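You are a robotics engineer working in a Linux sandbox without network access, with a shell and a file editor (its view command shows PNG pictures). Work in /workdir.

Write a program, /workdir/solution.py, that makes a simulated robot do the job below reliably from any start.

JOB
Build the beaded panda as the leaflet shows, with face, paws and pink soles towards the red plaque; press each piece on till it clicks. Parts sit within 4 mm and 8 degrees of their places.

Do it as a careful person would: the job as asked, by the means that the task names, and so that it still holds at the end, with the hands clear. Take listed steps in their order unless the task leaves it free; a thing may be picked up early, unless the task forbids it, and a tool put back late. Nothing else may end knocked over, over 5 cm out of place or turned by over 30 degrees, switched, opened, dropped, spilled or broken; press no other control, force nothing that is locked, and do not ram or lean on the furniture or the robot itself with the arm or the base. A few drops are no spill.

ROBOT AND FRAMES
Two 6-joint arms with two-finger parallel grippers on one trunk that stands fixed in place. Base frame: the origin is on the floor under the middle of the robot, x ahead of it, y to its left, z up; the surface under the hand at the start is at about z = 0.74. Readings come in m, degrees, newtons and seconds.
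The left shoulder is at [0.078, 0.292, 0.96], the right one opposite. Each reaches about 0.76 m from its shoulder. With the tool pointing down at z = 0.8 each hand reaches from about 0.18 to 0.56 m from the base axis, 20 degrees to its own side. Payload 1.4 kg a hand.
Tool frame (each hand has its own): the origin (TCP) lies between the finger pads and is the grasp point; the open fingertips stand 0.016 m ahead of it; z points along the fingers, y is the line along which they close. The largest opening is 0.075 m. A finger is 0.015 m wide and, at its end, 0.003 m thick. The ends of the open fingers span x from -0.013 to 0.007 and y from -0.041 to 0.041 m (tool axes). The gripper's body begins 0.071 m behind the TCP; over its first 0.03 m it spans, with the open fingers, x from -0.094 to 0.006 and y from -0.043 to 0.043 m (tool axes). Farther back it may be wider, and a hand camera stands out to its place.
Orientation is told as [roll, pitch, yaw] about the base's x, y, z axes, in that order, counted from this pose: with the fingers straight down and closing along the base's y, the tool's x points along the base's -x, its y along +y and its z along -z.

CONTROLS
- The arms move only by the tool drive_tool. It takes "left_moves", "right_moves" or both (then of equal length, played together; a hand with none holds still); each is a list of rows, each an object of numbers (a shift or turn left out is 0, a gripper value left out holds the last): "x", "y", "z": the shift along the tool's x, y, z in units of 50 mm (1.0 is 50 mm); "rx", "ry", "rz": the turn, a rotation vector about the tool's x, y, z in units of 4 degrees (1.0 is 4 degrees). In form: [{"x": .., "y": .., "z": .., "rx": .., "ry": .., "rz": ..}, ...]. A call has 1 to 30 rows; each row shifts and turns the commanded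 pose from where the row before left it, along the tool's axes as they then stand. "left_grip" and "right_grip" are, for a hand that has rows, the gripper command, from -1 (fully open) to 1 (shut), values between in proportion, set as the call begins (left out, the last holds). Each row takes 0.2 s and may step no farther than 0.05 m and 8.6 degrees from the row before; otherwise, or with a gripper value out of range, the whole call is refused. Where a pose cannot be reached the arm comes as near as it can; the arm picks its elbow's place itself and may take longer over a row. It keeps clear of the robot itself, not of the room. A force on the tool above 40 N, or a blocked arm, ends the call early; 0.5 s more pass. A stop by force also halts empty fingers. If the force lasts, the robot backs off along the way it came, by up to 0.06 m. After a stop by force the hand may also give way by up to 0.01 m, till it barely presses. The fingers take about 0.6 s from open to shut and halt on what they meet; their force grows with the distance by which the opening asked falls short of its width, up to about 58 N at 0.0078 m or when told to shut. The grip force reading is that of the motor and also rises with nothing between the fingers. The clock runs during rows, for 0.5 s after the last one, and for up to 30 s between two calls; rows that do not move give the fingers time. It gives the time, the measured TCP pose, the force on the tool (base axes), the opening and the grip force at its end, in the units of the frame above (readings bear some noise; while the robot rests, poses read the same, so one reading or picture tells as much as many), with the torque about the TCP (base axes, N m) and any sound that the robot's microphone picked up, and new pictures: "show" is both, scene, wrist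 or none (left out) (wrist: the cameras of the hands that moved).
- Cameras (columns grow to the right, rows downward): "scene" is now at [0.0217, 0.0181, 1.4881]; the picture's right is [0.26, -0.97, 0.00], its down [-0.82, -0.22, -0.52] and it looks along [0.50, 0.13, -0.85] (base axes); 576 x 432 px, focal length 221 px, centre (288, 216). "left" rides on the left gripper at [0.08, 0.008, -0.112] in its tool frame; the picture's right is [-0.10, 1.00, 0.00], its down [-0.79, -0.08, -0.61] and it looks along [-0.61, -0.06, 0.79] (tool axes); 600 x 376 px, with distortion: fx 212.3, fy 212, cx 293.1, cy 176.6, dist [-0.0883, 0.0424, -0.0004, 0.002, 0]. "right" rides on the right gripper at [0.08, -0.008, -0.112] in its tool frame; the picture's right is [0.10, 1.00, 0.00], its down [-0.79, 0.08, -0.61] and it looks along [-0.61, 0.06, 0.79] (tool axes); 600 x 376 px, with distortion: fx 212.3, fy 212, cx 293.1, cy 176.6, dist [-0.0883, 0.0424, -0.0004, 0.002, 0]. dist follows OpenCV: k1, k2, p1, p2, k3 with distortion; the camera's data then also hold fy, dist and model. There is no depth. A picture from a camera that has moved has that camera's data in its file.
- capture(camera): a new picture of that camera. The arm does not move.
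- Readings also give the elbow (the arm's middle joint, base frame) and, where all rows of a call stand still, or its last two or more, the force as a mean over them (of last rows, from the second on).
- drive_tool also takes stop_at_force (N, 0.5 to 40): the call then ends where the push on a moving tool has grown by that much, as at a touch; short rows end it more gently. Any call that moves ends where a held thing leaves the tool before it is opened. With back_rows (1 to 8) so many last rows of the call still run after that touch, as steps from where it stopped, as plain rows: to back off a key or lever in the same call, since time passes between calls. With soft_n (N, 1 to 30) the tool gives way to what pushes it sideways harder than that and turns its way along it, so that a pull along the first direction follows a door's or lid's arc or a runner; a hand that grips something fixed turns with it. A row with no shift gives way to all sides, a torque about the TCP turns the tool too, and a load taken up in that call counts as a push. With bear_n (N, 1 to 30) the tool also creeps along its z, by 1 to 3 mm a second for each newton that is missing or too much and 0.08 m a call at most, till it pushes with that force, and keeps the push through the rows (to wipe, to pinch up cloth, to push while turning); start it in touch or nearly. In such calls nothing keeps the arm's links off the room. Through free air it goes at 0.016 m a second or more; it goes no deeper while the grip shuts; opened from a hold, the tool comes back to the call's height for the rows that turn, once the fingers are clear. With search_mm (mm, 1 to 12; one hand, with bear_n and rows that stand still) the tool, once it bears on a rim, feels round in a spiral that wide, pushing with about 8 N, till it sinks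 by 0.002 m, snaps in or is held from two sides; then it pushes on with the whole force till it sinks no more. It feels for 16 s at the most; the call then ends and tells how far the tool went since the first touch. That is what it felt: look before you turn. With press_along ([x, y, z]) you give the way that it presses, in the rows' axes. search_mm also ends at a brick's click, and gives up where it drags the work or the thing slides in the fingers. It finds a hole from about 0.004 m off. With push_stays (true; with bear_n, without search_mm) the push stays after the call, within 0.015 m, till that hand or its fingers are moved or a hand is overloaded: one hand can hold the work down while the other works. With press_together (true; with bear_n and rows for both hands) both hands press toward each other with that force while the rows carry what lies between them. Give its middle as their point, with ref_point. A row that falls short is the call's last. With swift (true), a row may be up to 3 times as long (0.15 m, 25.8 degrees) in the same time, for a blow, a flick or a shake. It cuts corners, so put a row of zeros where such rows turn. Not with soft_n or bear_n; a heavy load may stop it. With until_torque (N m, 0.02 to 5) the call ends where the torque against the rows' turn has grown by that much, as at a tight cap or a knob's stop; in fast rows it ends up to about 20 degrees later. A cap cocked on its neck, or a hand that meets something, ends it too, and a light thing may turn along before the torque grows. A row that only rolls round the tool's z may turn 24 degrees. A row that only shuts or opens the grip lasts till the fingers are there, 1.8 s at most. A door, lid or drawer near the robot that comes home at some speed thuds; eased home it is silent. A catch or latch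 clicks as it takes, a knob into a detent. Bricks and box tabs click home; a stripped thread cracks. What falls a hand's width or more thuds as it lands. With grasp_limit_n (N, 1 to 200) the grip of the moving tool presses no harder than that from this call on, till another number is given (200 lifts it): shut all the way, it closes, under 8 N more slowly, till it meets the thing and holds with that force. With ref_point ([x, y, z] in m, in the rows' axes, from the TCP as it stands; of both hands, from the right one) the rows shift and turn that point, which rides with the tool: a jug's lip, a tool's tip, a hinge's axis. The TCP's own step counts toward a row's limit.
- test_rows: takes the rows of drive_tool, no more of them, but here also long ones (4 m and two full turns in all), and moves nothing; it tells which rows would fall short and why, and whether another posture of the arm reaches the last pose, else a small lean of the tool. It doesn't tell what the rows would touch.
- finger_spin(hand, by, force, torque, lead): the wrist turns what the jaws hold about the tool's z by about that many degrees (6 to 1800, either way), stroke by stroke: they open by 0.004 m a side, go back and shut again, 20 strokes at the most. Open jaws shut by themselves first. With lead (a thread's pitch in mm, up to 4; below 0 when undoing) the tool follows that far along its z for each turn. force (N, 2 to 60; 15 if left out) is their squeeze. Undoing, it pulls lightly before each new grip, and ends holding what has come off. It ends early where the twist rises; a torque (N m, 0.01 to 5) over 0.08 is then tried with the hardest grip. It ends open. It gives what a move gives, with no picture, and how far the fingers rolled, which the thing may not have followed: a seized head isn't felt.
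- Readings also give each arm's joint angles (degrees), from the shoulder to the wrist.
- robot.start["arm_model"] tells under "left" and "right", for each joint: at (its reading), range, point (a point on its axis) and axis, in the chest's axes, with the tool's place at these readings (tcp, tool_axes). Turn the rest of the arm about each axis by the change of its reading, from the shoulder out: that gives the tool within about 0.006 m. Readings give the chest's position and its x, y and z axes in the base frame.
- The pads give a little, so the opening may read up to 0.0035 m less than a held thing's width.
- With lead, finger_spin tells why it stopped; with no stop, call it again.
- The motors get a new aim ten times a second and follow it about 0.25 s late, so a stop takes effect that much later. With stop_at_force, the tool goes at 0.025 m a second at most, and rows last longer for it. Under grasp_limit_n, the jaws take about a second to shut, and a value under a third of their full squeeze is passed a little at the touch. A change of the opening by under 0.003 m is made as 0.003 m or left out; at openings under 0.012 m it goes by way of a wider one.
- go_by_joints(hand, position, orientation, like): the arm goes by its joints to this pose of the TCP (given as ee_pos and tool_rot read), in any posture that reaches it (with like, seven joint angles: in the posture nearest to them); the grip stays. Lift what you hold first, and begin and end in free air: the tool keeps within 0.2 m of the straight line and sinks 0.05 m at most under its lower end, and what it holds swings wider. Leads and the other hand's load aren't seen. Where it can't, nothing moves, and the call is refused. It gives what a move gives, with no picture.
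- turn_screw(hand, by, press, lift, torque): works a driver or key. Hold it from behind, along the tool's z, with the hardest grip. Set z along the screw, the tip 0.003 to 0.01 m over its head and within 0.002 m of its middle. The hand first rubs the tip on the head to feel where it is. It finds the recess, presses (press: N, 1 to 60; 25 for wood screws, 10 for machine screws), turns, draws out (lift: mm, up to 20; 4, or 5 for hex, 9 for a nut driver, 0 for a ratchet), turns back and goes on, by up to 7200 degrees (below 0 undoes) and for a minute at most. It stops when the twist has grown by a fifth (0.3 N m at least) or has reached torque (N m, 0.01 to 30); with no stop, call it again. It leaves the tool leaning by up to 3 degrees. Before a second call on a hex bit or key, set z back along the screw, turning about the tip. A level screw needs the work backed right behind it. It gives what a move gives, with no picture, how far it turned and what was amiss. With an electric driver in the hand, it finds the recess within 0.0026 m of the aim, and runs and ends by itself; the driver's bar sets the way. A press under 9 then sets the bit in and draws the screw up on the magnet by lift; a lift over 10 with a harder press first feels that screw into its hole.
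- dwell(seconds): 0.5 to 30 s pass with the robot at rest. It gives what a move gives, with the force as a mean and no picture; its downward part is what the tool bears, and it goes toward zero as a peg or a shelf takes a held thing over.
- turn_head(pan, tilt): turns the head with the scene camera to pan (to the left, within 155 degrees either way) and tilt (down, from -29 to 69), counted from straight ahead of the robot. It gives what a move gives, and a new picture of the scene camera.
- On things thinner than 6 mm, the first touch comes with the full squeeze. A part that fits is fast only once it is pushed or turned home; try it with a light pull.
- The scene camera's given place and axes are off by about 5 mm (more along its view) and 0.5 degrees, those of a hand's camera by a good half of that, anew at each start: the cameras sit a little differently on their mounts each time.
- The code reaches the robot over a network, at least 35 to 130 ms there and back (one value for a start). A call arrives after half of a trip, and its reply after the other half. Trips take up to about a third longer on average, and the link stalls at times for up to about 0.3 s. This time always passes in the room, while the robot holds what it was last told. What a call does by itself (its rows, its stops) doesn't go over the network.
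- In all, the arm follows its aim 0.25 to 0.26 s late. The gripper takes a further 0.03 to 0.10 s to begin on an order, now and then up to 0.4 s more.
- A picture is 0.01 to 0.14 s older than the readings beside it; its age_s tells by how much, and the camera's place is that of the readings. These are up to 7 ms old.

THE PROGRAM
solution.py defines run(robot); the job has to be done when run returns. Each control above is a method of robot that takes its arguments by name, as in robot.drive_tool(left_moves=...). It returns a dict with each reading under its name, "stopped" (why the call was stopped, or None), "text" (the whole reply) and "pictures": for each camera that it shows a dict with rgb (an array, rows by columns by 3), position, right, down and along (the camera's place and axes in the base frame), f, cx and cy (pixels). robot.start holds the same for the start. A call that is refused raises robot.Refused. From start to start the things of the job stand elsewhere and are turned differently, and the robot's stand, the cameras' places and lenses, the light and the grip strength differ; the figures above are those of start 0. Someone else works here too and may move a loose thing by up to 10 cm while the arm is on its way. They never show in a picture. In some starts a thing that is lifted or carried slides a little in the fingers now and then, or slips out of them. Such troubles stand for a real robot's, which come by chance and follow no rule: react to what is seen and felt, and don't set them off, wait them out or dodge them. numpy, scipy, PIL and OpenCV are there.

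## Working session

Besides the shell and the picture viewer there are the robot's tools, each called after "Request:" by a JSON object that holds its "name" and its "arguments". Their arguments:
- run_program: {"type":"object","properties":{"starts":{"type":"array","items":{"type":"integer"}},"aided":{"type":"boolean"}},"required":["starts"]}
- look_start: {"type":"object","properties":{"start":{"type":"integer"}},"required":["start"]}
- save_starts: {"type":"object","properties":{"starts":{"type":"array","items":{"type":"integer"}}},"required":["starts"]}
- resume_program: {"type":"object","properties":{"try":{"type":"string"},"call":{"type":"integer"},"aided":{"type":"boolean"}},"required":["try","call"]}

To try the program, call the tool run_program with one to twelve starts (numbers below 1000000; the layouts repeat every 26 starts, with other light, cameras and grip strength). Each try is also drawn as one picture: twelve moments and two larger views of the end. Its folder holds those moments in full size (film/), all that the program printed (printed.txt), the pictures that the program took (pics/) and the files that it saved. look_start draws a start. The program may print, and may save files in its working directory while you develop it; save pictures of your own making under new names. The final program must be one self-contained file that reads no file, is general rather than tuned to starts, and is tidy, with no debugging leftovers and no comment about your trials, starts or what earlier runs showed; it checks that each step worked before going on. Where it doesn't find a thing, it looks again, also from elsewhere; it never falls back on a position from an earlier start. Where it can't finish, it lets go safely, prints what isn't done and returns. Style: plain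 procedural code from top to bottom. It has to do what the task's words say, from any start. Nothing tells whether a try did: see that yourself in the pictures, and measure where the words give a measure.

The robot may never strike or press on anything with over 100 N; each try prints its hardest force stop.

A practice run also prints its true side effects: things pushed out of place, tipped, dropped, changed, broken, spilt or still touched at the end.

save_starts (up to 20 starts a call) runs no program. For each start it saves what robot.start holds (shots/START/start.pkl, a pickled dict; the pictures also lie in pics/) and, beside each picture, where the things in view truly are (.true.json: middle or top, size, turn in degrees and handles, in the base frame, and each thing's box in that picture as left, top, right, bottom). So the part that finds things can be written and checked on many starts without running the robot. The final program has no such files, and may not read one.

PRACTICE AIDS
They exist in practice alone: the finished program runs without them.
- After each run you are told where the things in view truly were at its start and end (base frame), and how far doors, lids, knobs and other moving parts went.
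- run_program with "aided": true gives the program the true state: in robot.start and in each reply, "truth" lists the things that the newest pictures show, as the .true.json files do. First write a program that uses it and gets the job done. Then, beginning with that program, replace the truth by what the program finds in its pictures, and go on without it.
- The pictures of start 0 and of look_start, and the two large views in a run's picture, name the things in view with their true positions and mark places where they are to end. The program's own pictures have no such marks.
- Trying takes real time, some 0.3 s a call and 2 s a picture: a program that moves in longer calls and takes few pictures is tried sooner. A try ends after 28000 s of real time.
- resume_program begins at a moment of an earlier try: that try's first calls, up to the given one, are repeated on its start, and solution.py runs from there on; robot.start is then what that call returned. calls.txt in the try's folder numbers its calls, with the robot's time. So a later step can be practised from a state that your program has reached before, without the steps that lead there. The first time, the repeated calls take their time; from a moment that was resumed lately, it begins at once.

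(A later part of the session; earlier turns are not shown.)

```bash
cd /workdir; cat src/50_*.py src/60_*.py src/70_*.py
```

```text
# ---------------------------------------------------------------- moving
# A stance is (x, y, z, heading, tilt): the fingers close along a level line and lean by tilt towards the heading.

WORLD = {}
OPEN = 0.075
CELL = 2 * MM
CORNER = np.array([0.0, -0.7])
GRID = (480, 750)
MARGINS = np.array([1, 2, 4, 7])
SHELF = (0.147, 0.89)
BULGES = np.array([(59, 0, -166, 40), (0, 33, -14, 28), (0, -33, -14, 28), (7, 48, -50, 20), (7, -48, -50, 20), (-65, 0, -114, 78)]) * MM


class Trouble(Exception):
    """A step went wrong and has to be begun again."""


def pose_of(stance):
    stance = np.asarray(stance, float)
    return frame(stance[..., :3], stance[..., 3:4] * Z) @ frame(turn=(np.pi - stance[..., 4:5]) * Y)


def stance_of(T):
    heading = np.arctan2(-T[0, 1], T[1, 1])
    return np.r_[T[:3, 3], heading, np.arctan2(T[0, 2] * np.cos(heading) + T[1, 2] * np.sin(heading), -T[2, 2])]


def raised(T, height):
    return frame(height * Z) @ T


def tool_reading(hand):
    reply = WORLD["reply"]
    turn = Rotation.from_euler("xyz", reply[hand + "_tool_rot"], degrees=True) * Rotation.from_rotvec(np.pi * Y)
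    return frame(reply[hand + "_ee_pos"], turn.as_rotvec())


def joints_now(hand):
    return backward(hand, tool_reading(hand))


def tool_now(hand):
    return true_tool(hand, joints_now(hand))


def opening_now(hand):
    return WORLD["reply"][hand + "_grip_width"]


def jump(hand, joints):
    """Moves through free air to these joint readings, and so makes the commanded pose known."""
    T = forward(hand, joints)[0]
    angles = Rotation.from_matrix(T[:3, :3] @ np.diag([-1, 1, -1])).as_euler("xyz", degrees=True)
    WORLD["reply"] = WORLD["robot"].go_by_joints(hand=hand, position=T[:3, 3].tolist(), orientation=angles.tolist())
    ARMS[hand].update(command=T, lag=np.zeros(6), goal=None)


def rows_along(hand, path, step, turn):
    """Rows of at most this step that lead the command through these joint readings, and where they leave it."""
    if not np.isfinite(path).all():
        raise Trouble("a pose is out of reach")
    command, rows = ARMS[hand]["command"], []
    for joints in path:
        start = command
        way = between(start, forward(hand, joints)[0])
        count = int(max(np.linalg.norm(way[:3]) / step, np.linalg.norm(way[3:]) / turn)) + 1
        for k in range(1, count + 1):
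            T = start @ nudge(way * k / count)
            row = between(command, T) / np.repeat([50 * MM, 4 * DEG], 3)
            rows.append(dict(zip(("x", "y", "z", "rx", "ry", "rz"), row.tolist())))
            command = T
    return rows, command


def in_reach(hand, path):
    """Asks the robot whether it can follow these joint readings."""
    path = [path[k] for k in np.unique(np.linspace(0, len(path) - 1, 14).round().astype(int))]
    rows = rows_along(hand, path, 1.0, np.pi)[0]
    return "fall short" not in WORLD["robot"].test_rows(**{hand + "_moves": rows})["text"]


def drive(hand, path, step=25 * MM, opening=None):
    """Leads the command through these joint readings."""
    arm = ARMS[hand]
    rows, arm["command"] = rows_along(hand, path, step, 8 * DEG)
    rows += [{}] * (4 if opening is not None else 0)
    extra = {} if opening is None else {hand + "_grip": float(np.clip(1 - 2 * opening / OPEN, -1, 1))}
    for first in range(0, len(rows), 30):
        reply = send(hand, rows[first:first + 30], **extra)
        if reply["stopped"] or "out of reach" in reply["text"]:
            arm.update(command=tool_reading(hand), lag=np.zeros(6), goal=None)
            raise Trouble(reply["stopped"] or "a move fell short")


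def send(hand, rows, **extra):
    reply = WORLD["reply"] = WORLD["robot"].drive_tool(**{hand + "_moves": rows}, **extra)
    WORLD["clicked"] |= "snap" in str(reply.get("heard"))
    return reply


def ease(hand, T):
    """A short move to a true tool frame. What the soft joints lagged behind the last one is made up for."""
    arm = ARMS[hand]
    if arm["goal"] is not None:
        arm["lag"] = np.clip(arm["lag"] + 0.8 * (arm["goal"] - joints_now(hand)), -4 * DEG, 4 * DEG)
    arm["goal"] = joints_for(hand, T)
    drive(hand, [arm["goal"] + arm["lag"]], step=6 * MM)


def load_of(hand):
    """The shape of what the hand holds, in the tool's frame."""
    held = ARMS[hand]["held"]
    return moved(mount(hand) @ held["frame"], SHAPES[held["name"]]) if held else []


def bulk_of(hand, opening):
    """Points all over the hand and its load, in the tool's frame."""
    return np.vstack([hand_points(opening), hand_points(opening_now(hand)), cloud(load_of(hand), 5 * MM)])


def snapshot(hand):
    """A picture of the hand's camera, taken once the arm has come to rest."""
    for _ in range(4):
        before = tool_reading(hand)
        picture = send(hand, [{}], show="wrist")["pictures"][hand]
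        if np.linalg.norm(between(before, tool_reading(hand)) * np.repeat([1, 0.15], 3)) < 0.6 * MM:
            break
    hiding = moved(np.linalg.inv(mount(hand)), gripper(opening_now(hand)))
    return dict(picture, table=table_tint(picture["rgb"][:260:3, ::3]), joints=joints_now(hand), camera=tool_now(hand) @ mount(hand),
                opening=opening_now(hand), load=load_of(hand), hidden=covered(picture, hiding), maps={}, slack=1)


def cells(points):
    index = ((points[..., :2] - CORNER) / CELL).astype(int)
    return index[..., 0].clip(0, GRID[0] - 1), index[..., 1].clip(0, GRID[1] - 1)


def relief(points, ground=TABLE):
    """Height maps of these points, widened by each of the margins."""
    heights = np.zeros(GRID, np.float32) + np.float32(ground)
    heights[:int(SHELF[0] / CELL) + 1] = SHELF[1]
    np.maximum.at(heights, cells(points), points[:, 2].astype(np.float32))
    heights = cv2.morphologyEx(heights, cv2.MORPH_CLOSE, disc(1))
    return np.array([cv2.dilate(heights, disc(margin)) for margin in MARGINS])


def clearance(T, points, maps):
    """For each frame, how many of the margins these points keep from everything below and beside them."""
    placed = carry(T.astype(np.float32), points.astype(np.float32))
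    rows, columns = cells(placed)
    return sum(np.all(placed[..., 2] > heights[rows, columns], -1).astype(int) for heights in maps)


def joint_room(hand, T):
    """How far the joints may turn, at these true tool frames, till they reach a limit or the hand meets the trunk."""
    joints = joints_for(hand, T)
    room = np.nan_to_num(np.minimum(joints - LOWEST, HIGHEST - joints).min(-1), nan=-1)
    x, y, z = np.moveaxis(carry(forward(hand, np.nan_to_num(joints))[0], BULGES[:, :3]), -1, 0)
    shelf = np.hypot((x - SHELF[0]).clip(0), (z - SHELF[1]).clip(0))
    post = np.hypot((np.hypot(x - SHOULDER[hand][0], y - SHOULDER[hand][1]) - 0.05).clip(0), (z - 1.02).clip(0))
    return np.minimum(room, (np.minimum(shelf, post) - BULGES[:, 3]).min(-1) / 0.15)


def routes(hand, start, goal, points, maps):
    """Clear ways between two stances, the best first, each a list of tool frames; they run in arcs about the shoulder."""
    centre = SHOULDER[hand][:2]
    ends = np.array([start, goal])
    bearing = np.arctan2(*(ends[:, :2] - centre).T[::-1])
    ends = np.c_[np.hypot(*(ends[:, :2] - centre).T), bearing, ends[:, 2], wrap(ends[:, 3] - bearing), ends[:, 4]]
    plans = [ends]
    for height, pull, bow in combos([0, 20, 45, 70, 100, 140, 180], [0, 40, 90, 160], [0, -90, 90]) * MM:
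        turns = ends.copy()
        turns[:, 2] = np.maximum(ends[:, 2], ends[:, 2].min() + height)
        turns[:, 0] = np.minimum(ends[:, 0], ends[:, 0].max() - pull)
        middle = [turns.mean(0) + [bow, 0, 0, 0, 0]] if bow else []
        plans.append(np.array([ends[0], turns[0], *middle, turns[1], ends[1]]))
    scale = np.array([1, 0.45, 1.5, 0.1, 0.15])
    plans.sort(key=lambda plan: np.linalg.norm(np.diff(plan, axis=0) * scale, axis=1).sum())
    tight = []
    for plan in plans:
        legs = [np.linspace(a, b, int(np.linalg.norm((b - a) * scale) / (12 * MM)) + 2)[1:]
                for a, b in zip(plan, plan[1:]) if np.any(a != b) or len(plan) == 2] or [plan[-1:]]
        legs = [pose_of(np.c_[centre + leg[:, :1] * np.c_[np.cos(leg[:, 1]), np.sin(leg[:, 1])], leg[:, 2], leg[:, 3] + leg[:, 1], leg[:, 4]])
                for leg in legs]
        poses = np.concatenate(legs)
        # The hand may be nearer to things at the two ends than on the way.
        from_end = np.minimum(np.arange(len(poses)), np.arange(len(poses))[::-1])
        if np.any(joint_room(hand, poses) < np.where(from_end < 2, -0.5, 1) * DEG):
            continue
        kept = clearance(raised(poses, -np.minimum(from_end, 3)[:, None] * 4 * MM), points, maps)
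        score = (kept + np.maximum(2 - from_end, 0) * (kept > 0)).min()
        way = np.concatenate([np.concatenate([leg[:-1][::-2][::-1], leg[-1:], leg[-1:]]) for leg in legs])[:-1]
        if score >= len(MARGINS):
            yield way
        elif score >= 2:
            tight.append((-score, len(tight), way))
    yield from (way for _, _, way in sorted(tight))


def travel(hand, T, opening=None):
    """Rises till the hand is clear, and moves by a clear way to a true tool frame."""
    points, maps = bulk_of(hand, opening or opening_now(hand)), WORLD["airways"]
    escape = raised(tool_now(hand), np.arange(16)[:, None] * 10 * MM)
    escape = escape[:1 + np.argmax((clearance(escape, points, maps) >= 2) & (joint_room(hand, escape) > 0))]
    for way in islice(routes(hand, stance_of(escape[-1]), stance_of(T), points, maps), 8):
        path = list(joints_for(hand, np.concatenate([escape[1:], way[:-1], T[None]])))
        if in_reach(hand, path):
            ARMS[hand].update(lag=np.zeros(6), goal=path[-1])
            return drive(hand, path, 35 * MM, opening)
    raise Trouble("no clear way for the " + hand + " hand")


def parked(hand):
    side = np.sign(SHOULDER[hand][1])
    return pose_of([0.23, 0.47 * side, 1.0, 45 * DEG * side, 12 * DEG])


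# ---------------------------------------------------------------- what is on the table
# WORLD["things"] lists the loose parts, each with its name, frame and score; WORLD["base"] is the plinth's frame.

LOOSE = ("stalk", "yoke", "body", "head", "sprig", "foot", "ear", "tail")
RIVALS = {"body": "head", "head": "body", "foot": "ear", "ear": "foot"}
SYMMETRY = {"plinth": 360, "foot": 360, "yoke": 360, "head": 360, "sprig": 120, "stalk": 90}
STALK_IN_HOLDER = frame(6 * MM * Z)
SPOTS_OF_TABLE = np.stack(np.meshgrid(*[CORNER[k] + (np.arange(GRID[k]) + 0.5) * CELL for k in (0, 1)], [TABLE], indexing="ij"), -1)[:, :, 0]
WORK_AREA = (SPOTS_OF_TABLE[..., 0] > 0.16) & (SPOTS_OF_TABLE[..., 0] < 0.76) & (np.abs(SPOTS_OF_TABLE[..., 1]) < 0.64)


def loose_shape(name):
    return HOLDER + moved(STALK_IN_HOLDER, [drum(0, 0, 5.3, 24, 118, "green")]) if name == "stalk" else SHAPES[name]


def turns_of(name, step):
    return np.arange(0, SYMMETRY.get(name, 1), step) * DEG


def wide_view(picture):
    """A picture of the whole table, enlarged, with colour maps that go by the contrast to the table nearby."""
    rgb = cv2.resize(picture["rgb"], None, fx=2, fy=2, interpolation=cv2.INTER_CUBIC)
    clipped = rgb[..., 0] > 245
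    tint = np.dstack(against_table({"table": table_tint(picture["rgb"])}, rgb.astype(np.float32))).astype(np.float32)
    tint[clipped, 0] = 0
    smooth = cv2.GaussianBlur(tint, (0, 0), 1.5)
    coarse = plain = (np.abs(smooth[..., 0]) < 0.07) & (smooth[..., 1] > 0.6) & (smooth[..., 2] > -0.9)
    for _ in range(3):
        weight = cv2.erode(plain.astype(np.float32), disc(3))[..., None] + np.float32(1e-5)
        sums = cv2.GaussianBlur(np.dstack([smooth * weight, weight])[::4, ::4], (0, 0), 8)
        ground = cv2.resize(sums[..., :3] / sums[..., 3:], rgb.shape[1::-1])
        plain = coarse & np.all(np.abs(smooth - ground) < [0.045, 0.15, 0.3], -1)
    red, yellow, light = np.moveaxis(tint - ground, -1, 0)
    green, pink = ramp(red, -0.06, -0.25), ramp(red, 0.1, 0.25) * ramp(yellow, -0.5, -0.8)
    black = ramp(light, -0.3, -0.9) * (1 - green)
    wood = np.maximum(ramp(red, 0.015, 0.07), clipped * ramp(yellow, -0.07, -0.18)) * ramp(yellow, -0.75, -0.55) * (1 - black)
    maps = {"green": green, "pink": pink, "black": black, "soled": np.maximum(black, pink), "wood": wood,
            "white": ramp(yellow, -0.35, -0.75) * ramp(light, -0.75, -0.45) * (1 - pink), "brass": ramp(yellow, -0.1, 0.25),
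            "table": coarse & np.all(np.abs(smooth - ground) < [0.07, 0.25, 0.45], -1) & ~(clipped & (wood > 0.9))}
    return dict(picture, rgb=rgb, f=2 * picture["f"], fy=2 * picture.get("fy", picture["f"]), cx=2 * picture["cx"] + 0.5,
                cy=2 * picture["cy"] + 0.5, slack=0, hidden=cv2.resize(picture["hidden"].astype(np.uint8), rgb.shape[1::-1]) > 0,
                maps={colour: like.astype(np.float32) for colour, like in maps.items()})


def from_above(picture, image, height=0.0, outside=0.0):
    """An image as seen from above, on the grid, as if it lay at this height over the table."""
    ahead = carry(np.linalg.inv(picture["camera"]), SPOTS_OF_TABLE + height * Z)
    uv = np.where(ahead[..., 2:] > 0.5 * np.linalg.norm(ahead, axis=-1, keepdims=True), pixels(picture, ahead), -9).astype(np.float32)
    return cv2.remap(image.astype(np.float32), uv[..., 0], uv[..., 1], cv2.INTER_LINEAR, borderValue=outside)


def blobs(picture, colour, radius, height, table, count):
    """Where round patches of this colour and about this radius lie on the table, the likeliest first."""
    like = from_above(picture, picture["maps"][colour] * ~picture["hidden"], height)
    size = radius / CELL
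    response = cv2.GaussianBlur(like, (0, 0), 0.6 * size) - cv2.GaussianBlur(like, (0, 0), 1.2 * size)
    around = cv2.GaussianBlur(table, (0, 0), 0.8 * size + 8)
    peaks = (response == ndimage.maximum_filter(response, int(size) * 2 + 1)) & (response > 0.07) & (around > 0.25) & WORK_AREA
    return SPOTS_OF_TABLE[peaks][np.argsort(-(response * np.minimum(around, 0.5))[peaks])[:count]]


def mask_of(picture, shape, margin):
    seen = moved(np.linalg.inv(picture["camera"]), shape)
    return cv2.dilate(stencil(picture["hidden"].shape, [pixels(picture, piece) for piece, _ in seen]), disc(margin)) > 0


def refined(picture, shape, name, spot, reach):
    spots = SPOTS.get(name, PLAIN)
    pose = match([picture], shape, spots, standing(*spot[:2]), reach, turns_of(name, 15))[1]
    return match([picture], shape, spots, pose, 6 * MM, np.arange(-9, 10, 3) * DEG if name in SYMMETRY else [0])


def find_base(picture, table):
    """The score and frame of the plinth, with what is built on it so far."""
    spots = list(blobs(picture, "wood", 65 * MM, 20 * MM, table, 3)) + [WORLD[key][:3, 3] for key in ("base",) if key in WORLD]
    found = [refined(picture, WORLD["built"], "plinth", spot, 60 * MM) for spot in spots]
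    return max(found, key=lambda pair: pair[0] - 2 * max(pair[1][0, 3] - 0.64, 0), default=(0, None))


def find_parts(picture, table):
    """The loose parts in a picture; where two would take the same place, the better match wins."""
    found = []
    for colour, radius, height, names in (("wood", 27, 25, ["stalk"]), ("black", 25, 10, ["yoke"]), ("white", 27, 25, ["body", "head"]),
                                          ("green", 14, 8, ["sprig"]), ("soled", 11, 9, ["foot", "ear"]), ("white", 10, 9, ["tail"])):
        for spot in blobs(picture, colour, radius * MM, height * MM, table, 2 * len(names) + (5 if radius < 12 else 1)):
            fits = {name: refined(picture, loose_shape(name), name, spot, 14 * MM) for name in names}
            name = max(fits, key=lambda name: fits[name][0])
            mask = mask_of(picture, moved(fits[name][1], loose_shape(name)), 0)
            ring = (cv2.dilate(mask.astype(np.uint8), disc(9)) > cv2.dilate(mask.astype(np.uint8), disc(4))) & ~picture["hidden"]
            alone = ramp(picture["maps"]["table"][ring].sum() / (ring.sum() + 1), 0.2, 0.8)
            scores = {name: score * alone for name, (score, _) in fits.items()}
            found.append((scores[name] * mask.sum() ** 0.15, mask, {"name": name, "pose": fits[name][1], "scores": scores}))
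    things, taken = [], picture["hidden"].copy()
    for _, mask, thing in sorted(found, key=lambda entry: -entry[0]):
        if thing["scores"][thing["name"]] > 0.25 and taken[mask].mean() < 0.5:
            things.append(thing)
            taken |= mask
    return things


def apart(A, B):
    return np.linalg.norm(A[:2, 3] - B[:2, 3])


def shape_of(thing):
    return moved(thing["pose"], HOLDER if thing["name"] == "holder" else loose_shape(thing["name"]))


def clutter(picture, table):
    """A cautious height for whatever else stands on the table: the broader it looks, the taller it may be."""
    shapes = [shape_of(dict(thing, pose=thing["seen"])) for thing in WORLD["things"] if thing["known"] or max(thing["scores"].values()) > 0.45]
    explained = from_above(picture, mask_of(picture, sum(shapes, moved(WORLD["base_seen"], WORLD["built"])), 7)) > 0.3
    other = (table < 0.5) & ~explained & (np.cumsum(table > 0.5, 0) > 10) & (np.abs(SPOTS_OF_TABLE[..., 1]) < 0.62)
    other = cv2.morphologyEx(cv2.morphologyEx(other.astype(np.uint8), cv2.MORPH_OPEN, disc(2)), cv2.MORPH_CLOSE, disc(3))
    return TABLE + np.minimum(22 * MM + 2 * CELL * ndimage.distance_transform_edt(other), 0.28) * other


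def chart(without=None, base=True):
    """Height maps of everything on the table, but for one loose thing or the plinth."""
    shapes = [shape_of(thing) for thing in WORLD["things"] if thing is not without] + [moved(WORLD["base"], WORLD["built"])] * base
    return relief(cloud(sum(shapes, []), 2.5 * MM), WORLD["clutter"])


def update_maps():
    """Hands travel above the height of the loose parts, since these may be moved at any time."""
    WORLD["maps"] = chart()
    WORLD["airways"] = np.maximum(WORLD["maps"], TABLE + 48 * MM)


def survey():
    """Finds the plinth and the loose parts in a picture of the table; a closer look at a thing holds while it stays put."""
    picture = WORLD["robot"].capture(camera="scene")["pictures"]["scene"]
    picture = wide_view(dict(picture, camera=camera_of(picture), hidden=np.zeros(picture["rgb"].shape[:2], bool)))
    table = from_above(picture, picture["maps"]["table"])
    score, seen = find_base(picture, table)
    if score < 0.3:
        raise Trouble("the plinth is not in sight")
    before = WORLD.get("base_seen")
    if before is None or apart(before, seen) > 7 * MM or abs(np.sin(yaw_of(before) - yaw_of(seen))) > np.sin(7 * DEG):
        WORLD.update(base=seen, base_seen=seen, base_known=False)
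    picture["hidden"] = mask_of(picture, moved(seen, WORLD["built"]), 2)
    things = find_parts(picture, table)
    for thing in things:
        thing.update(seen=thing["pose"], misses=0, known=False)
        thing.update(next((old for old in WORLD["things"] if apart(old["seen"], thing["seen"]) < 7 * MM and (old["known"] or old["misses"])), {}))
    things += [old for old in WORLD["things"] if picture["hidden"][mask_of(picture, shape_of(old), 0)].mean() > 0.25
               and all(apart(old["seen"], thing["seen"]) > 25 * MM for thing in things)]
    tabletop = (table > 0.5) | (from_above(picture, picture["hidden"]) > 0.5)
    WORLD.update(things=things, tabletop=cv2.morphologyEx(tabletop.astype(np.uint8), cv2.MORPH_CLOSE, disc(25)) > 0)
    WORLD["clutter"] = clutter(picture, table)
    update_maps()


def likeliest(name):
    """The thing on the table that is most likely this part."""
    def merit(thing):
        if thing["known"]:
            return 2.0 * (thing["name"] == name) - 0.6 * thing["misses"]
        score = thing["scores"].get(name, 0)
        return score + 0.5 * (score - thing["scores"].get(RIVALS.get(name), score)) - 0.3 * thing["misses"]

    best = max(WORLD["things"], key=merit, default=None)
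    return best if best and merit(best) > 0.1 else None


# ---------------------------------------------------------------- looking closely

def viewpoints(hand, centre, distance, count=2500):
    """Tool frames, clear of everything, from which the camera has a point in view from about this far."""
    bearing = np.arctan2(*(centre - SHOULDER[hand])[1::-1])
    sight = unit(np.c_[RANDOM.uniform(-0.45, 0.45, count), RANDOM.uniform(-0.55, -0.05, count), np.ones(count)])
    ahead = carry(mount(hand), sight * distance * RANDOM.uniform(1, 1.9, (count, 1)))
    poses = pose_of(np.c_[np.zeros((count, 3)), bearing + RANDOM.uniform(-2.1, 2.1, count), RANDOM.uniform(0, 45 * DEG, count)])
    poses[:, :3, 3] = centre - np.einsum("nab,nb->na", poses[:, :3, :3], ahead)
    poses = poses[joint_room(hand, poses) > 6 * DEG][:600]
    doubt = min(0.6 * np.sqrt(ARMS[hand]["spread"][3, 3]), 30 * MM)
    return poses[clearance(raised(poses, -14 * MM - doubt), bulk_of(hand, OPEN), WORLD["airways"][-1:]) > 0][:120]


def next_viewpoint(track, distance):
    """The tool frame from which the camera would learn most about the tracked thing."""
    hand, heights = track["hand"], WORLD["maps"][0]
    marks = cloud(track["shape"], 4 * MM)
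    marks = marks[RANDOM.choice(len(marks), 14)]
    placed, centre = carry(track["pose"], marks), carry(track["pose"], marks.mean(0))
    hiding = moved(np.linalg.inv(mount(hand)), gripper(opening_now(hand)) + load_of(hand))
    poses, gains = viewpoints(hand, centre, distance), []
    for T in poses:
        joints, eye = joints_for(hand, T), (T @ mount(hand))[:3, 3]
        M, change, scatter = expect(track, joints)
        seen, lines = carry(M, marks), placed[:, None] + unit(eye - placed)[:, None] * np.arange(20, 120, 6)[:, None] * MM
        free = np.all(lines[..., 2] > heights[cells(lines)] - 3 * MM, 1) | (placed[:, 2] < heights[cells(placed)] - 1 * MM)
        free &= (gap_to(hiding, seen) > 0.03) & (np.abs(seen[:, 0]) < 1.1 * seen[:, 2]) & (seen[:, 1] > -0.75 * seen[:, 2])
        flat = [carry(M @ nudge(step), marks[free]) for step in np.vstack([np.zeros(6), np.eye(6) * 1e-6])]
        flat = np.array([(p[:, :2] / p[:, 2:]).ravel() for p in flat])
        known = (flat[1:] - flat[0]) @ (flat[1:] - flat[0]).T * (120 / 1e-6) ** 2
        gain = np.linalg.slogdet(np.eye(6) + known @ (change @ track["spread"] @ change.T + scatter))[1]
        gain -= np.linalg.slogdet(np.eye(6) + known @ scatter)[1]
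        gain += 3 * np.mean([facing(M, *spot)[1].mean().clip(0, 0.7) for spot in track["spots"][1]] or [0])
        gain -= sum(np.exp(-np.sum((view["joints"] - joints) ** 2) / 0.5) for view in track["views"])
        gains.append(gain + 8 * free.mean() - 0.4 * np.abs(joints - joints_now(hand)).max() - 2 * np.hypot(*unit(eye - centre)[:2]) ** 2)
    if not gains:
        raise Trouble("no place to look from")
    return poses[np.argmax(gains)]


def look(track, distance):
    travel(track["hand"], next_viewpoint(track, distance))
    return snapshot(track["hand"])


def follow(hand, shape, spots, pictures, pose, spread, reach):
    """A track of a thing that lies within this reach of a frame in each of these pictures."""
    track = new_track(hand, shape, pose, spread, spots)
    found = [match([picture], shape, spots, pose, reach, [0])[1] for picture in pictures]
    for guesses in (found, [None] * len(found)):
        track["views"] = [view for view in map(observe, [track] * len(found), pictures, guesses) if view["match"] > 0.45]
        solve(track)
    return track


def vote(pictures, shape, spots, pose, reach, turns):
    """How well the pictures show a shape near a frame, at each of these turns from it."""
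    steps = np.linspace(-reach, reach, 41)
    return np.array([np.mean([match_view(picture, shape, spots, pose @ frame(turn=turn * Z), combos(steps, steps, [0])).max()
                              for picture in pictures]) for turn in turns])


def doubt_of(track):
    """How unsure the tracked thing's frame is as the hand sees it: shifts and turns."""
    if not track["views"]:
        return np.full(6, np.inf)
    change = expect(track, track["views"][-1]["joints"])[1]
    return np.sqrt(np.diag(change @ track["spread"] @ change.T))


def locate_part(hand, thing):
    """Looks at a loose thing from several sides, to tell what it is, where it stands and how it is turned."""
    name, pose, pictures = thing["name"], thing["pose"], []
    track = new_track(hand, loose_shape(name), pose, spread_of(6, 1.5, 0.3, 15), SPOTS.get(name, PLAIN))
    for count in range(1, 7):
        pictures.append(look(track, 0.2 if name == "stalk" else 0.14))
        votes = {kind: vote(pictures, loose_shape(kind), SPOTS.get(kind, PLAIN), pose, 22 * MM, turns_of(kind, 10))
                 for kind in (name, RIVALS.get(name, name))}
        name = max(votes, key=lambda kind: votes[kind].max())
        shape, spots, score, turns = loose_shape(name), SPOTS.get(name, PLAIN), votes[name].max(), turns_of(name, 10)
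        if score < 0.45 and count > 1:
            break
        turn = turns[np.argmax(votes[name])]
        others = [votes[kind].max() for kind in votes if kind != name]
        others += list(votes[name][np.cos((turns - turn) * 360 / SYMMETRY.get(name, 1)) < 0.5]) if name != "stalk" else []
        found = match(pictures[-1:], shape, spots, pose, 22 * MM, [turn])[1]
        track = follow(hand, shape, spots, pictures, found, spread_of(6, 1.5, 0.3, 8 if name in SYMMETRY else 0.5), 12 * MM)
        doubt = doubt_of(track)
        sure = score > max(others, default=0) + 0.04 and doubt[2] < 1.1 * MM and (name not in SYMMETRY or doubt[5] < 1.8 * DEG)
        if len(track["views"]) >= (2 if sure else 5):
            break
    if score < 0.45 or len(track["views"]) < 2:
        thing.update(misses=thing["misses"] + 1, known=False)
        raise Trouble("the " + thing["name"] + " is not where it seemed to be")
    thing.update(name=name, pose=upright(track["pose"]), known=True)
    update_maps()
    return track


def locate_base(hand, views, reach, spread):
    """Looks at the plinth, with what is built on it, from several sides."""
    shape, pose, pictures = WORLD["built"], WORLD["base"], []
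    track = new_track(hand, shape, pose, spread)
    while len(track["views"]) < views:
        if len(pictures) > 2 * len(track["views"]) + 2:
            WORLD.pop("base_seen")
            raise Trouble("the plinth is not where it seemed to be")
        pictures.append(look(track, 0.18))
        if len(pictures) <= 3:
            turns = combos([0] if WORLD["base_known"] else [0, 90, 180, 270], [-8, -4, 0, 4, 8]).sum(1) * DEG
            turn = turns[np.argmax(vote(pictures, shape, PLAIN, pose, reach, turns))]
            track = follow(hand, shape, PLAIN, pictures, pose @ frame(turn=turn * Z), spread, reach)
        else:
            track["views"] += [view for view in [observe(track, pictures[-1])] if view["match"] > 0.45]
            solve(track)
    WORLD.update(base=upright(track["pose"]), base_known=True)
    update_maps()
    return track, pictures


def calibrate(hand):
    """Learns an arm's errors from many views of the plinth, whose place then holds for both arms."""
    learn_mount(hand, [snapshot(hand)])
    track, pictures = locate_base(hand, 7, 45 * MM, spread_of(2, 0.2, 0.05, 2.5))
    learn_mount(hand, pictures)
    track = dict(new_track(hand, track["shape"], track["first"][1], spread_of(2, 0.2, 0.05, 2.5)), views=track["views"])
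    solve(track)
    learn(track)
    ARMS[hand]["calibrated"] = True
```

```bash
cd /workdir; cat src/75_*.py src/80_*.py
```

```text
# ---------------------------------------------------------------- planning
# The steps of the leaflet, each with its places in the plinth's frame, in mm.

STEPS = [("body", [(-12, 2, 22)]), ("foot", [(-34, -38, 22), (10, -38, 22)]), ("tail", [(-12, 44, 22)]), ("yoke", [(-12, 2, 72.5)]),
         ("head", [(-12, 2, 91.7)]), ("ear", [(-29, 2, 133.7), (5, 2, 133.7)]), ("stalk", [(50, -13, 22)]), ("sprig", [(50, -13, 138)])]
# Where a part is gripped: at this height, with the fingertips no lower than that, and how wide it is there.
GRIPS = {"body": (24.5, 8, 55), "foot": (9.4, 2.5, 23), "tail": (9, 2.5, 19.5), "yoke": (8, 2.5, 55), "head": (20.7, 6, 54),
         "ear": (7.1, 2.0, 21.5), "stalk": (103, 85, 11), "sprig": (13, 8.5, 16)}
# What it costs to close the fingers at an angle to a part's x axis, in steps of 15 degrees up to 90.
SKEW = {"foot": [0, 3, 9, np.inf, np.inf, 9, 4], "yoke": [0, 5, 12] + [np.inf] * 4, "head": [0, 1, 2, 3, 5, np.inf, np.inf]}
HEADINGS = np.arange(24) * 15 * DEG
TILTS = np.arange(-30, 51, 10) * DEG
HOVER = 62 * MM


def tip_depth(tilt):
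    """How far the fingertips reach below the tool's origin."""
    return (16 * np.cos(tilt) + np.maximum(7 * np.sin(tilt), -6 * np.sin(tilt))) * MM


def grasps(name):
    """The tool's frames in the part's frame, by heading and tilt."""
    height, floor, _ = np.array(GRIPS[name]) * MM
    poses = pose_of(np.c_[np.zeros((len(HEADINGS) * len(TILTS), 3)), combos(HEADINGS, TILTS)]).reshape(len(HEADINGS), len(TILTS), 4, 4)
    drop = np.maximum(floor + tip_depth(TILTS) - height, 3 * MM)
    along = (drop + 3 * MM * np.sin(TILTS)) / (np.cos(TILTS) + 0.2 * np.sin(TILTS))
    pads = np.c_[0.2 * along - 3 * MM, 0 * along, along]
    poses[..., :3, 3] = height * Z - np.einsum("htab,tb->hta", poses[..., :3, :3], pads)
    return poses


def part_frame(thing):
    return thing["pose"] @ STALK_IN_HOLDER if thing["name"] == "stalk" else thing["pose"]


def stretch(hand, poses):
    """What it costs the arm to come down to these tool frames; infinite where it cannot."""
    hover = np.maximum(TABLE + HOVER + 15 * MM - poses[..., 2:3, 3], 35 * MM)
    room = np.minimum(joint_room(hand, poses), joint_room(hand, raised(poses, hover)) + 2 * DEG)
    return np.where(room > 4 * DEG, 4 * ramp(room, 18 * DEG, 4 * DEG) ** 2, np.inf)


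def crowding(poses, opening, maps, need):
    kept = clearance(poses, hand_points(opening), maps)
    return np.where(kept >= need, np.array([9, 4, 1.5, 0.6, 0])[kept], np.inf)


def effort(hand, poses, opening, maps, need):
    cost = stretch(hand, poses)
    cost[np.isfinite(cost)] += crowding(poses[np.isfinite(cost)], opening, maps, need)
    return cost


def pick_effort(hand, name, pose, maps):
    return effort(hand, pose @ grasps(name), min(GRIPS[name][2] * MM + 14 * MM, OPEN), maps, 2)


def place_effort(hand, name, pose, maps):
    return effort(hand, pose @ grasps(name), GRIPS[name][2] * MM + 6 * MM, maps, 1)


def grasp_cost(name):
    """Favours a slight tilt, a grip that does not twist the part, and a camera that faces the part's front."""
    skew = np.round(np.abs(wrap(2 * HEADINGS - np.pi)) / (30 * DEG)).astype(int)
    cost = np.array(SKEW.get(name, [0] * 7))[skew] + 0.7 * (name in ("foot", "head")) * (1 - np.sin(HEADINGS)) / 2
    return cost[:, None] + np.array([5, 3, 1.5, 0.3, 0, 0, 0.7, 2, 5])


def like_turns(name):
    """The turns, in steps of the headings, that leave a part looking the same."""
    return range(0, len(HEADINGS), 1 if name == "stalk" else max(SYMMETRY.get(name, 0) // 15, 1))


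def best_transfer(name, picks, places):
    """The cost, hand, grasp and the part's turn of the cheapest way from a pick to a place, given their efforts by hand."""
    costs = np.array([[picks[hand] + grasp_cost(name) + np.roll(places[hand], -turn, 0) + 0.3 * abs(wrap(HEADINGS[turn]))
                       for turn in like_turns(name)] for hand in HANDS])
    hand, turn, heading, tilt = np.unravel_index(np.argmin(costs), costs.shape)
    return costs.min(), HANDS[hand], grasps(name)[heading, tilt], frame(turn=HEADINGS[like_turns(name)[turn]] * Z)


def free_spots(maps, radius, count):
    """Spots in the middle of the table, spread out, that have this much room round them."""
    room = ndimage.distance_transform_edt((maps[0] < TABLE + 1 * MM) & WORLD["tabletop"]) * CELL
    merit = np.minimum(room, radius + 35 * MM) - 0.15 * np.linalg.norm((SPOTS_OF_TABLE[..., :2] - [0.4, 0]) * [1.5, 1], axis=-1)
    merit[(room < radius) | ~WORK_AREA] = -np.inf
    spots = []
    while len(spots) < count and np.isfinite(merit.max()):
        spots.append(SPOTS_OF_TABLE.reshape(-1, 3)[np.argmax(merit)])
        merit[np.linalg.norm(SPOTS_OF_TABLE - spots[-1], axis=-1) < 70 * MM] = -np.inf
    return spots


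def plan_move(thing, places, without):
    """How to bring a loose part to one of these places: straight, or by way of a free spot where it can be gripped anew."""
    name, maps = thing["name"], chart(without)
    picks = {hand: pick_effort(hand, name, part_frame(thing), maps) for hand in HANDS}
    goals = [{hand: place_effort(hand, name, WORLD["base"] @ frame(np.array(place) * MM), maps) for hand in HANDS} for place in places]
    plans = []
    for place, goal in zip(places, goals):
        cost, hand, grasp, turn = best_transfer(name, picks, goal)
        plans.append({"cost": cost, "hand": hand, "grasp": grasp, "place": place, "target": frame(np.array(place) * MM) @ turn})
    if min(plan["cost"] for plan in plans) > 4 and name != "stalk":
        for spot in free_spots(maps, 55 * MM, 10):
            there = {hand: pick_effort(hand, name, standing(*spot[:2]), maps) for hand in HANDS}
            for turn in range(len(HEADINGS) // len(like_turns(name))):
                turned = {hand: np.roll(there[hand], -turn, 0) for hand in HANDS}
                cost, hand, grasp, again = best_transfer(name, picks, turned)
                cost += 4 + min(best_transfer(name, turned, goal)[0] for goal in goals)
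                plans.append({"cost": cost, "hand": hand, "grasp": grasp, "place": None, "target": standing(*spot[:2], HEADINGS[turn]) @ again})
    return min(plans, key=lambda plan: plan["cost"])


def building_effort(bases, steps):
    """What it costs to press the parts of these steps on, with the plinth at each of these frames."""
    built, total = WORLD["built"], 0
    for name, places in steps:
        for place in np.array(places) * MM:
            poses = frame(place) @ grasps(name)
            maps = relief(cloud(moved(standing(0.5, 0), built), 2.5 * MM))
            cost = crowding(standing(0.5, 0) @ poses, GRIPS[name][2] * MM + 6 * MM, maps, 1) + grasp_cost(name)
            usable = cost < cost.min() + 6
            usable[1::2] &= usable.sum() < 60
            total += np.min([stretch(hand, bases[:, None] @ poses[usable]) + cost[usable] for hand in HANDS], (0, 2)).clip(max=40)
            built = built + moved(frame(place), SHAPES[name])
    return total


def plan_shift(steps):
    """A way to slide the plinth, by the body, to where the parts of these steps go on with less effort; none if it may stay."""
    body, base = frame(np.array(STEPS[0][1][0]) * MM), WORLD["base"]
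    room = ndimage.distance_transform_edt((chart(base=False)[0] < TABLE + 1 * MM) & WORLD["tabletop"]) * CELL
    moves = combos(np.arange(-120, 121, 20) * MM, np.arange(-120, 121, 20) * MM, np.array([-90, -65, -45, -26, -13, 0, 13, 26, 45, 65, 90]) * DEG)
    lengths = np.hypot(*moves.T[:2])
    moves, lengths = moves[np.argsort(lengths + 0.05 * np.abs(moves[:, 2]))], lengths[np.argsort(lengths + 0.05 * np.abs(moves[:, 2]))]
    shares = moves[:, None] * np.linspace(0, 1, 11)[:, None]
    ways = frame(shares * [1, 1, 0]) @ base @ body @ frame(turn=shares * Z) @ np.linalg.inv(body)
    free = room[cells(carry(ways, cloud(PLINTH[:1], 12 * MM)))].min(-1)
    clear = np.all(free >= np.clip(free[0, 0], 4 * MM, 12 * MM), 1) & (free[:, -1] >= min(free[0, 0], 26 * MM)) & (ways[:, -1, 0, 3] > 0.3)
    clear[0] = True
    costs = (4 + 15 * lengths + 1.5 * np.abs(moves[:, 2]) + 2 * ((lengths > 42 * MM) | (np.abs(moves[:, 2]) > 27 * DEG)))[clear]
    costs[0] = 0
    ways = ways[clear]
    costs += building_effort(ways[:, -1], steps)
    poses = body @ grasps("body")
    for index in np.argsort(costs)[:min(np.sum(costs < costs[0]), 30)]:
        efforts = np.array([pick_effort(hand, "body", base @ body, WORLD["maps"]) + grasp_cost("body")
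                            + stretch(hand, ways[index, 5::5, None, None] @ poses).sum(0) for hand in HANDS])
        hand, heading, tilt = np.unravel_index(np.argmin(efforts), efforts.shape)
        if efforts.min() < 8:
            return {"hand": HANDS[hand], "grasp": poses[heading, tilt], "way": np.linalg.inv(base) @ ways[index]}
    return None


# ---------------------------------------------------------------- handling the parts

def height_over(hand, T):
    return tool_now(hand)[2, 3] - T[2, 3]


def hover_over(hand, T, opening=None):
    """Travels to the lowest clear place straight over a tool frame."""
    poses = raised(T, np.arange(30, 160, 4)[:, None] * MM)
    kept = clearance(raised(poses, -8 * MM), bulk_of(hand, opening or opening_now(hand)), WORLD["airways"])
    travel(hand, poses[np.argmax(np.minimum(kept, 3))], opening)


def sink(hand, T, height, step=12 * MM):
    """Lets the hand down gently, straight over a tool frame, to this height. Tells whether it got there."""
    start, lagging = height_over(hand, T), 0
    for level in np.linspace(start, height, int(max(start - height, 0) / step) + 2)[1:]:
        ease(hand, raised(T, level))
        lagging = lagging + 1 if height_over(hand, T) > level + 1 * MM + step / 3 else 0
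        if lagging > 1:
            return False
    return True


def settle(hand, T):
    """Corrects the hand's place till it is at a true tool frame."""
    for _ in range(4):
        if np.linalg.norm(between(tool_now(hand), T)[:3]) < 0.6 * MM:
            break
        ease(hand, T)


def rise(hand, height):
    T = tool_now(hand)
    ARMS[hand].update(lag=np.zeros(6), goal=None)
    drive(hand, list(joints_for(hand, raised(T, np.linspace(0, height, 4)[1:, None]))), 8 * MM)


def grip(hand, opening):
    drive(hand, [], opening=opening)


def update(track, picture, what):
    """Adds a view to a track, and gives the thing's frame as it lies from there."""
    view = observe(track, picture)
    if view["match"] < 0.35:
        raise Trouble("the " + what + " has been moved")
    track["views"].append(view)
    solve(track)
    return anchored(track, view)


def fit_load(hand, picture, sizes):
    """Fits the held part, which may have moved by about so many mm and degrees: ahead, aside and up from where it is gripped."""
    held = ARMS[hand]["held"]
    part = tool_now(hand) @ mount(hand) @ held["frame"]
    pads = np.linalg.inv(part) @ frame(carry(part, GRIPS[held["name"]][0] * MM * Z), stance_of(tool_now(hand))[3] * Z)
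    spread = adjoint(pads) @ np.diag(np.square(sizes * np.repeat([MM, DEG], 3))) @ adjoint(pads).T
    if held["name"] not in SYMMETRY or held["name"] == "stalk":
        spread[5] = spread[:, 5] = 0
    hiding = moved(np.linalg.inv(mount(hand)), gripper(picture["opening"]))
    return fit_view(picture, SHAPES[held["name"]], held["frame"], spread + np.eye(6) * 1e-9, hiding, SPOTS.get(held["name"], PLAIN))


def grain(picture):
    """The fine detail of a picture, evened out for light and shade."""
    light = np.log(picture["rgb"].astype(np.float32).mean(-1) + 12)
    fine = cv2.GaussianBlur(light, (0, 0), 0.8) - cv2.GaussianBlur(light, (0, 0), 3)
    return fine / np.sqrt(cv2.GaussianBlur(fine * fine, (0, 0), 5) + 0.03 ** 2)


def same_beads(held, picture):
    """Whether the held part's beads lie where they lay in the last picture of it."""
    before = held["picture"]
    mask = stencil(before["hidden"].shape, [pixels(before, piece) for piece, _ in moved(held["frame"], SHAPES[held["name"]])])
    mask = (cv2.dilate(mask, disc(2)) > cv2.dilate(before["hidden"].astype(np.uint8), disc(2))).astype(np.float32)
    x, y, width, height = cv2.boundingRect(mask.astype(np.uint8))
    mask, old, new = mask[y:y + height, x:x + width], grain(before)[y:y + height, x:x + width], np.pad(grain(picture), 8)[y:y + height + 16, x:x + width + 16]
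    alike = cv2.matchTemplate(new, old * mask, cv2.TM_CCORR) / np.sqrt(cv2.matchTemplate(new * new, mask, cv2.TM_CCORR) * np.sum(old * old * mask))
    return alike[7:10, 7:10].max() > max(0.38, alike.max() - 0.1)


def check_load(hand, picture):
    """Makes sure that the held part has not slid in the fingers; if it has, finds how it sits now."""
    held = ARMS[hand]["held"]
    if abs(picture["opening"] - held["opening"]) > 4 * MM:
        raise Trouble("the " + held["name"] + " has slipped from the fingers")
    if not same_beads(held, picture):
        start, views = held["frame"], []
        for drop in np.arange(-8, 17, 4) * MM:
            held["frame"] = start @ frame(-drop * Z)
            views.append(fit_load(hand, picture, np.array([1.5, 0.5, 2, 1, 4, 2])))
            views[-1]["match"] -= 10 * abs(drop)
        held["frame"] = max(views, key=lambda view: view["match"])["frame"]
        marks = np.array([0, GRIPS[held["name"]][0] * MM])[:, None] * Z
        if np.abs(pixels(picture, carry(start, marks)) - pixels(picture, carry(held["frame"], marks))).max() > 3:
            held["picture"] = picture
            raise Trouble("the " + held["name"] + " has slid in the fingers")
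    held["picture"] = picture


def pick_up(hand, thing, track, grasp):
    """Grips a located part, lifts it, and finds how it sits in the hand."""
    name, width = thing["name"], GRIPS[thing["name"]][2] * MM
    part = part_frame(dict(thing, pose=track["pose"]))
    hover_over(hand, part @ grasp, min(width + 14 * MM, OPEN))
    for height in (16 * MM, 0):
        part = part_frame(dict(thing, pose=update(track, snapshot(hand), name)))
        if not sink(hand, part @ grasp, height):
            raise Trouble("the fingers met something on the way to the " + name)
    settle(hand, part @ grasp)
    grip(hand, 0)
    if abs(opening_now(hand) - width + 2 * MM) > max(0.2 * width, 4.5 * MM):
        grip(hand, min(width + 14 * MM, OPEN))
        raise Trouble("the fingers did not close on the " + name)
    picture = snapshot(hand)
    sits = np.linalg.inv(tool_now(hand)) @ part
    sits[1, 3] -= carry(sits, GRIPS[name][0] * MM * Z)[1]
    held = ARMS[hand]["held"] = {"name": name, "frame": np.linalg.inv(mount(hand)) @ sits, "opening": opening_now(hand), "picture": picture}
    WORLD["things"] = [other for other in WORLD["things"] if other is not thing] + [dict(thing, name="holder")] * (name == "stalk")
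    update_maps()
    rise(hand, 45 * MM)
    picture = snapshot(hand)
    held["frame"] = fit_load(hand, picture, np.array([1.5, 0.7, 0.8, 1, 1, 4]))["frame"]
    check_load(hand, picture)


def holding_at(hand, T):
    """The tool's frame at which the held part has this frame."""
    return T @ np.linalg.inv(mount(hand) @ ARMS[hand]["held"]["frame"])


def let_go(hand):
    """Takes the load off the fingers, opens them and rises clear."""
    drive(hand, [joints_now(hand)], 15 * MM)
    grip(hand, min(ARMS[hand]["held"]["opening"] + 10 * MM, OPEN))
    ARMS[hand]["held"] = None
    rise(hand, 30 * MM)


def put_down(hand, pose):
    """Sets the held part on the table."""
    name, T = ARMS[hand]["held"]["name"], holding_at(hand, pose)
    hover_over(hand, T)
    if sink(hand, T, 8 * MM):
        sink(hand, T, -14 * MM, 3 * MM)
    let_go(hand)
    WORLD["things"].append({"name": name, "pose": pose, "seen": pose, "known": True, "misses": 0, "scores": {name: 1}})
    update_maps()


def pushing(hand, joints, point, force):
    """The command that makes the soft joints push straight down at a point with this force."""
    return joints - force * (adjoint(frame(-point)) @ forward(hand, joints)[1])[2] / STIFFNESS


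def press(hand, point, forces):
    """Presses down harder and harder till there is a click. Tells whether there was one."""
    joints = joints_now(hand)
    for force in forces:
        if not WORLD["clicked"]:
            drive(hand, [pushing(hand, joints, point, force)], 8 * MM)
    ARMS[hand].update(lag=np.zeros(6), goal=None)
    return WORLD["clicked"]


def press_on(hand, track, target):
    """Brings the held part to its place on the tracked plinth, feels its way onto the peg and presses it home."""
    name = ARMS[hand]["held"]["name"]
    mouth = (12 if name == "stalk" else 8) * MM
    hover_over(hand, holding_at(hand, track["pose"] @ target))
    for height in (mouth + 10 * MM, mouth + 4 * MM):
        picture = snapshot(hand)
        check_load(hand, picture)
        place = update(track, picture, "plinth") @ target
        sink(hand, holding_at(hand, place), height, 8 * MM)
    WORLD["clicked"] = False
    heading, missed = stance_of(tool_now(hand))[3], mouth + 4 * MM
    for ahead, aside in [(0, 0), (2.5, 0), (-2.5, 0), (0, 2.5), (0, -2.5), (4.5, 2), (-4.5, -2), (4.5, -2), (-4.5, 2)]:
        T = frame(carry(frame(turn=heading * Z), np.array([ahead, aside, 0]) * MM)) @ holding_at(hand, place)
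        settle(hand, raised(T, mouth + 3 * MM))
        sink(hand, T, -2 * MM, 2 * MM)
        level = height_over(hand, T)
        if press(hand, place[:3, 3], [5, 12, 18, 23, 28, 33] if level < missed - 1 * MM else []):
            WORLD["built"] = WORLD["built"] + moved(target, SHAPES[name])
            let_go(hand)
            return update_maps()
        missed = level if level < missed - 1 * MM else missed
        drive(hand, [joints_now(hand)], 15 * MM)
        ease(hand, raised(T, mouth + 4 * MM))
        check_load(hand, snapshot(hand))
    raise Trouble("the " + name + " does not go on")


def slide_base(hand, grasp, way):
    """Takes the plinth by the body and slides it along a way."""
    track = locate_base(hand, 2, 20 * MM, spread_of(3, 1, 0.2, 2))[0]
    hover_over(hand, track["pose"] @ grasp, OPEN)
    base = update(track, snapshot(hand), "plinth")
    if not sink(hand, base @ grasp, 0):
        raise Trouble("the fingers met something on the way to the body")
    settle(hand, base @ grasp)
    grip(hand, 0)
    try:
        drive(hand, list(joints_for(hand, raised(base @ way @ grasp, 3 * MM))), 8 * MM)
        ease(hand, base @ way[-1] @ grasp)
    finally:
        grip(hand, OPEN)
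        WORLD.update(base=upright(tool_now(hand) @ np.linalg.inv(grasp)), base_known=False)
        update_maps()
```

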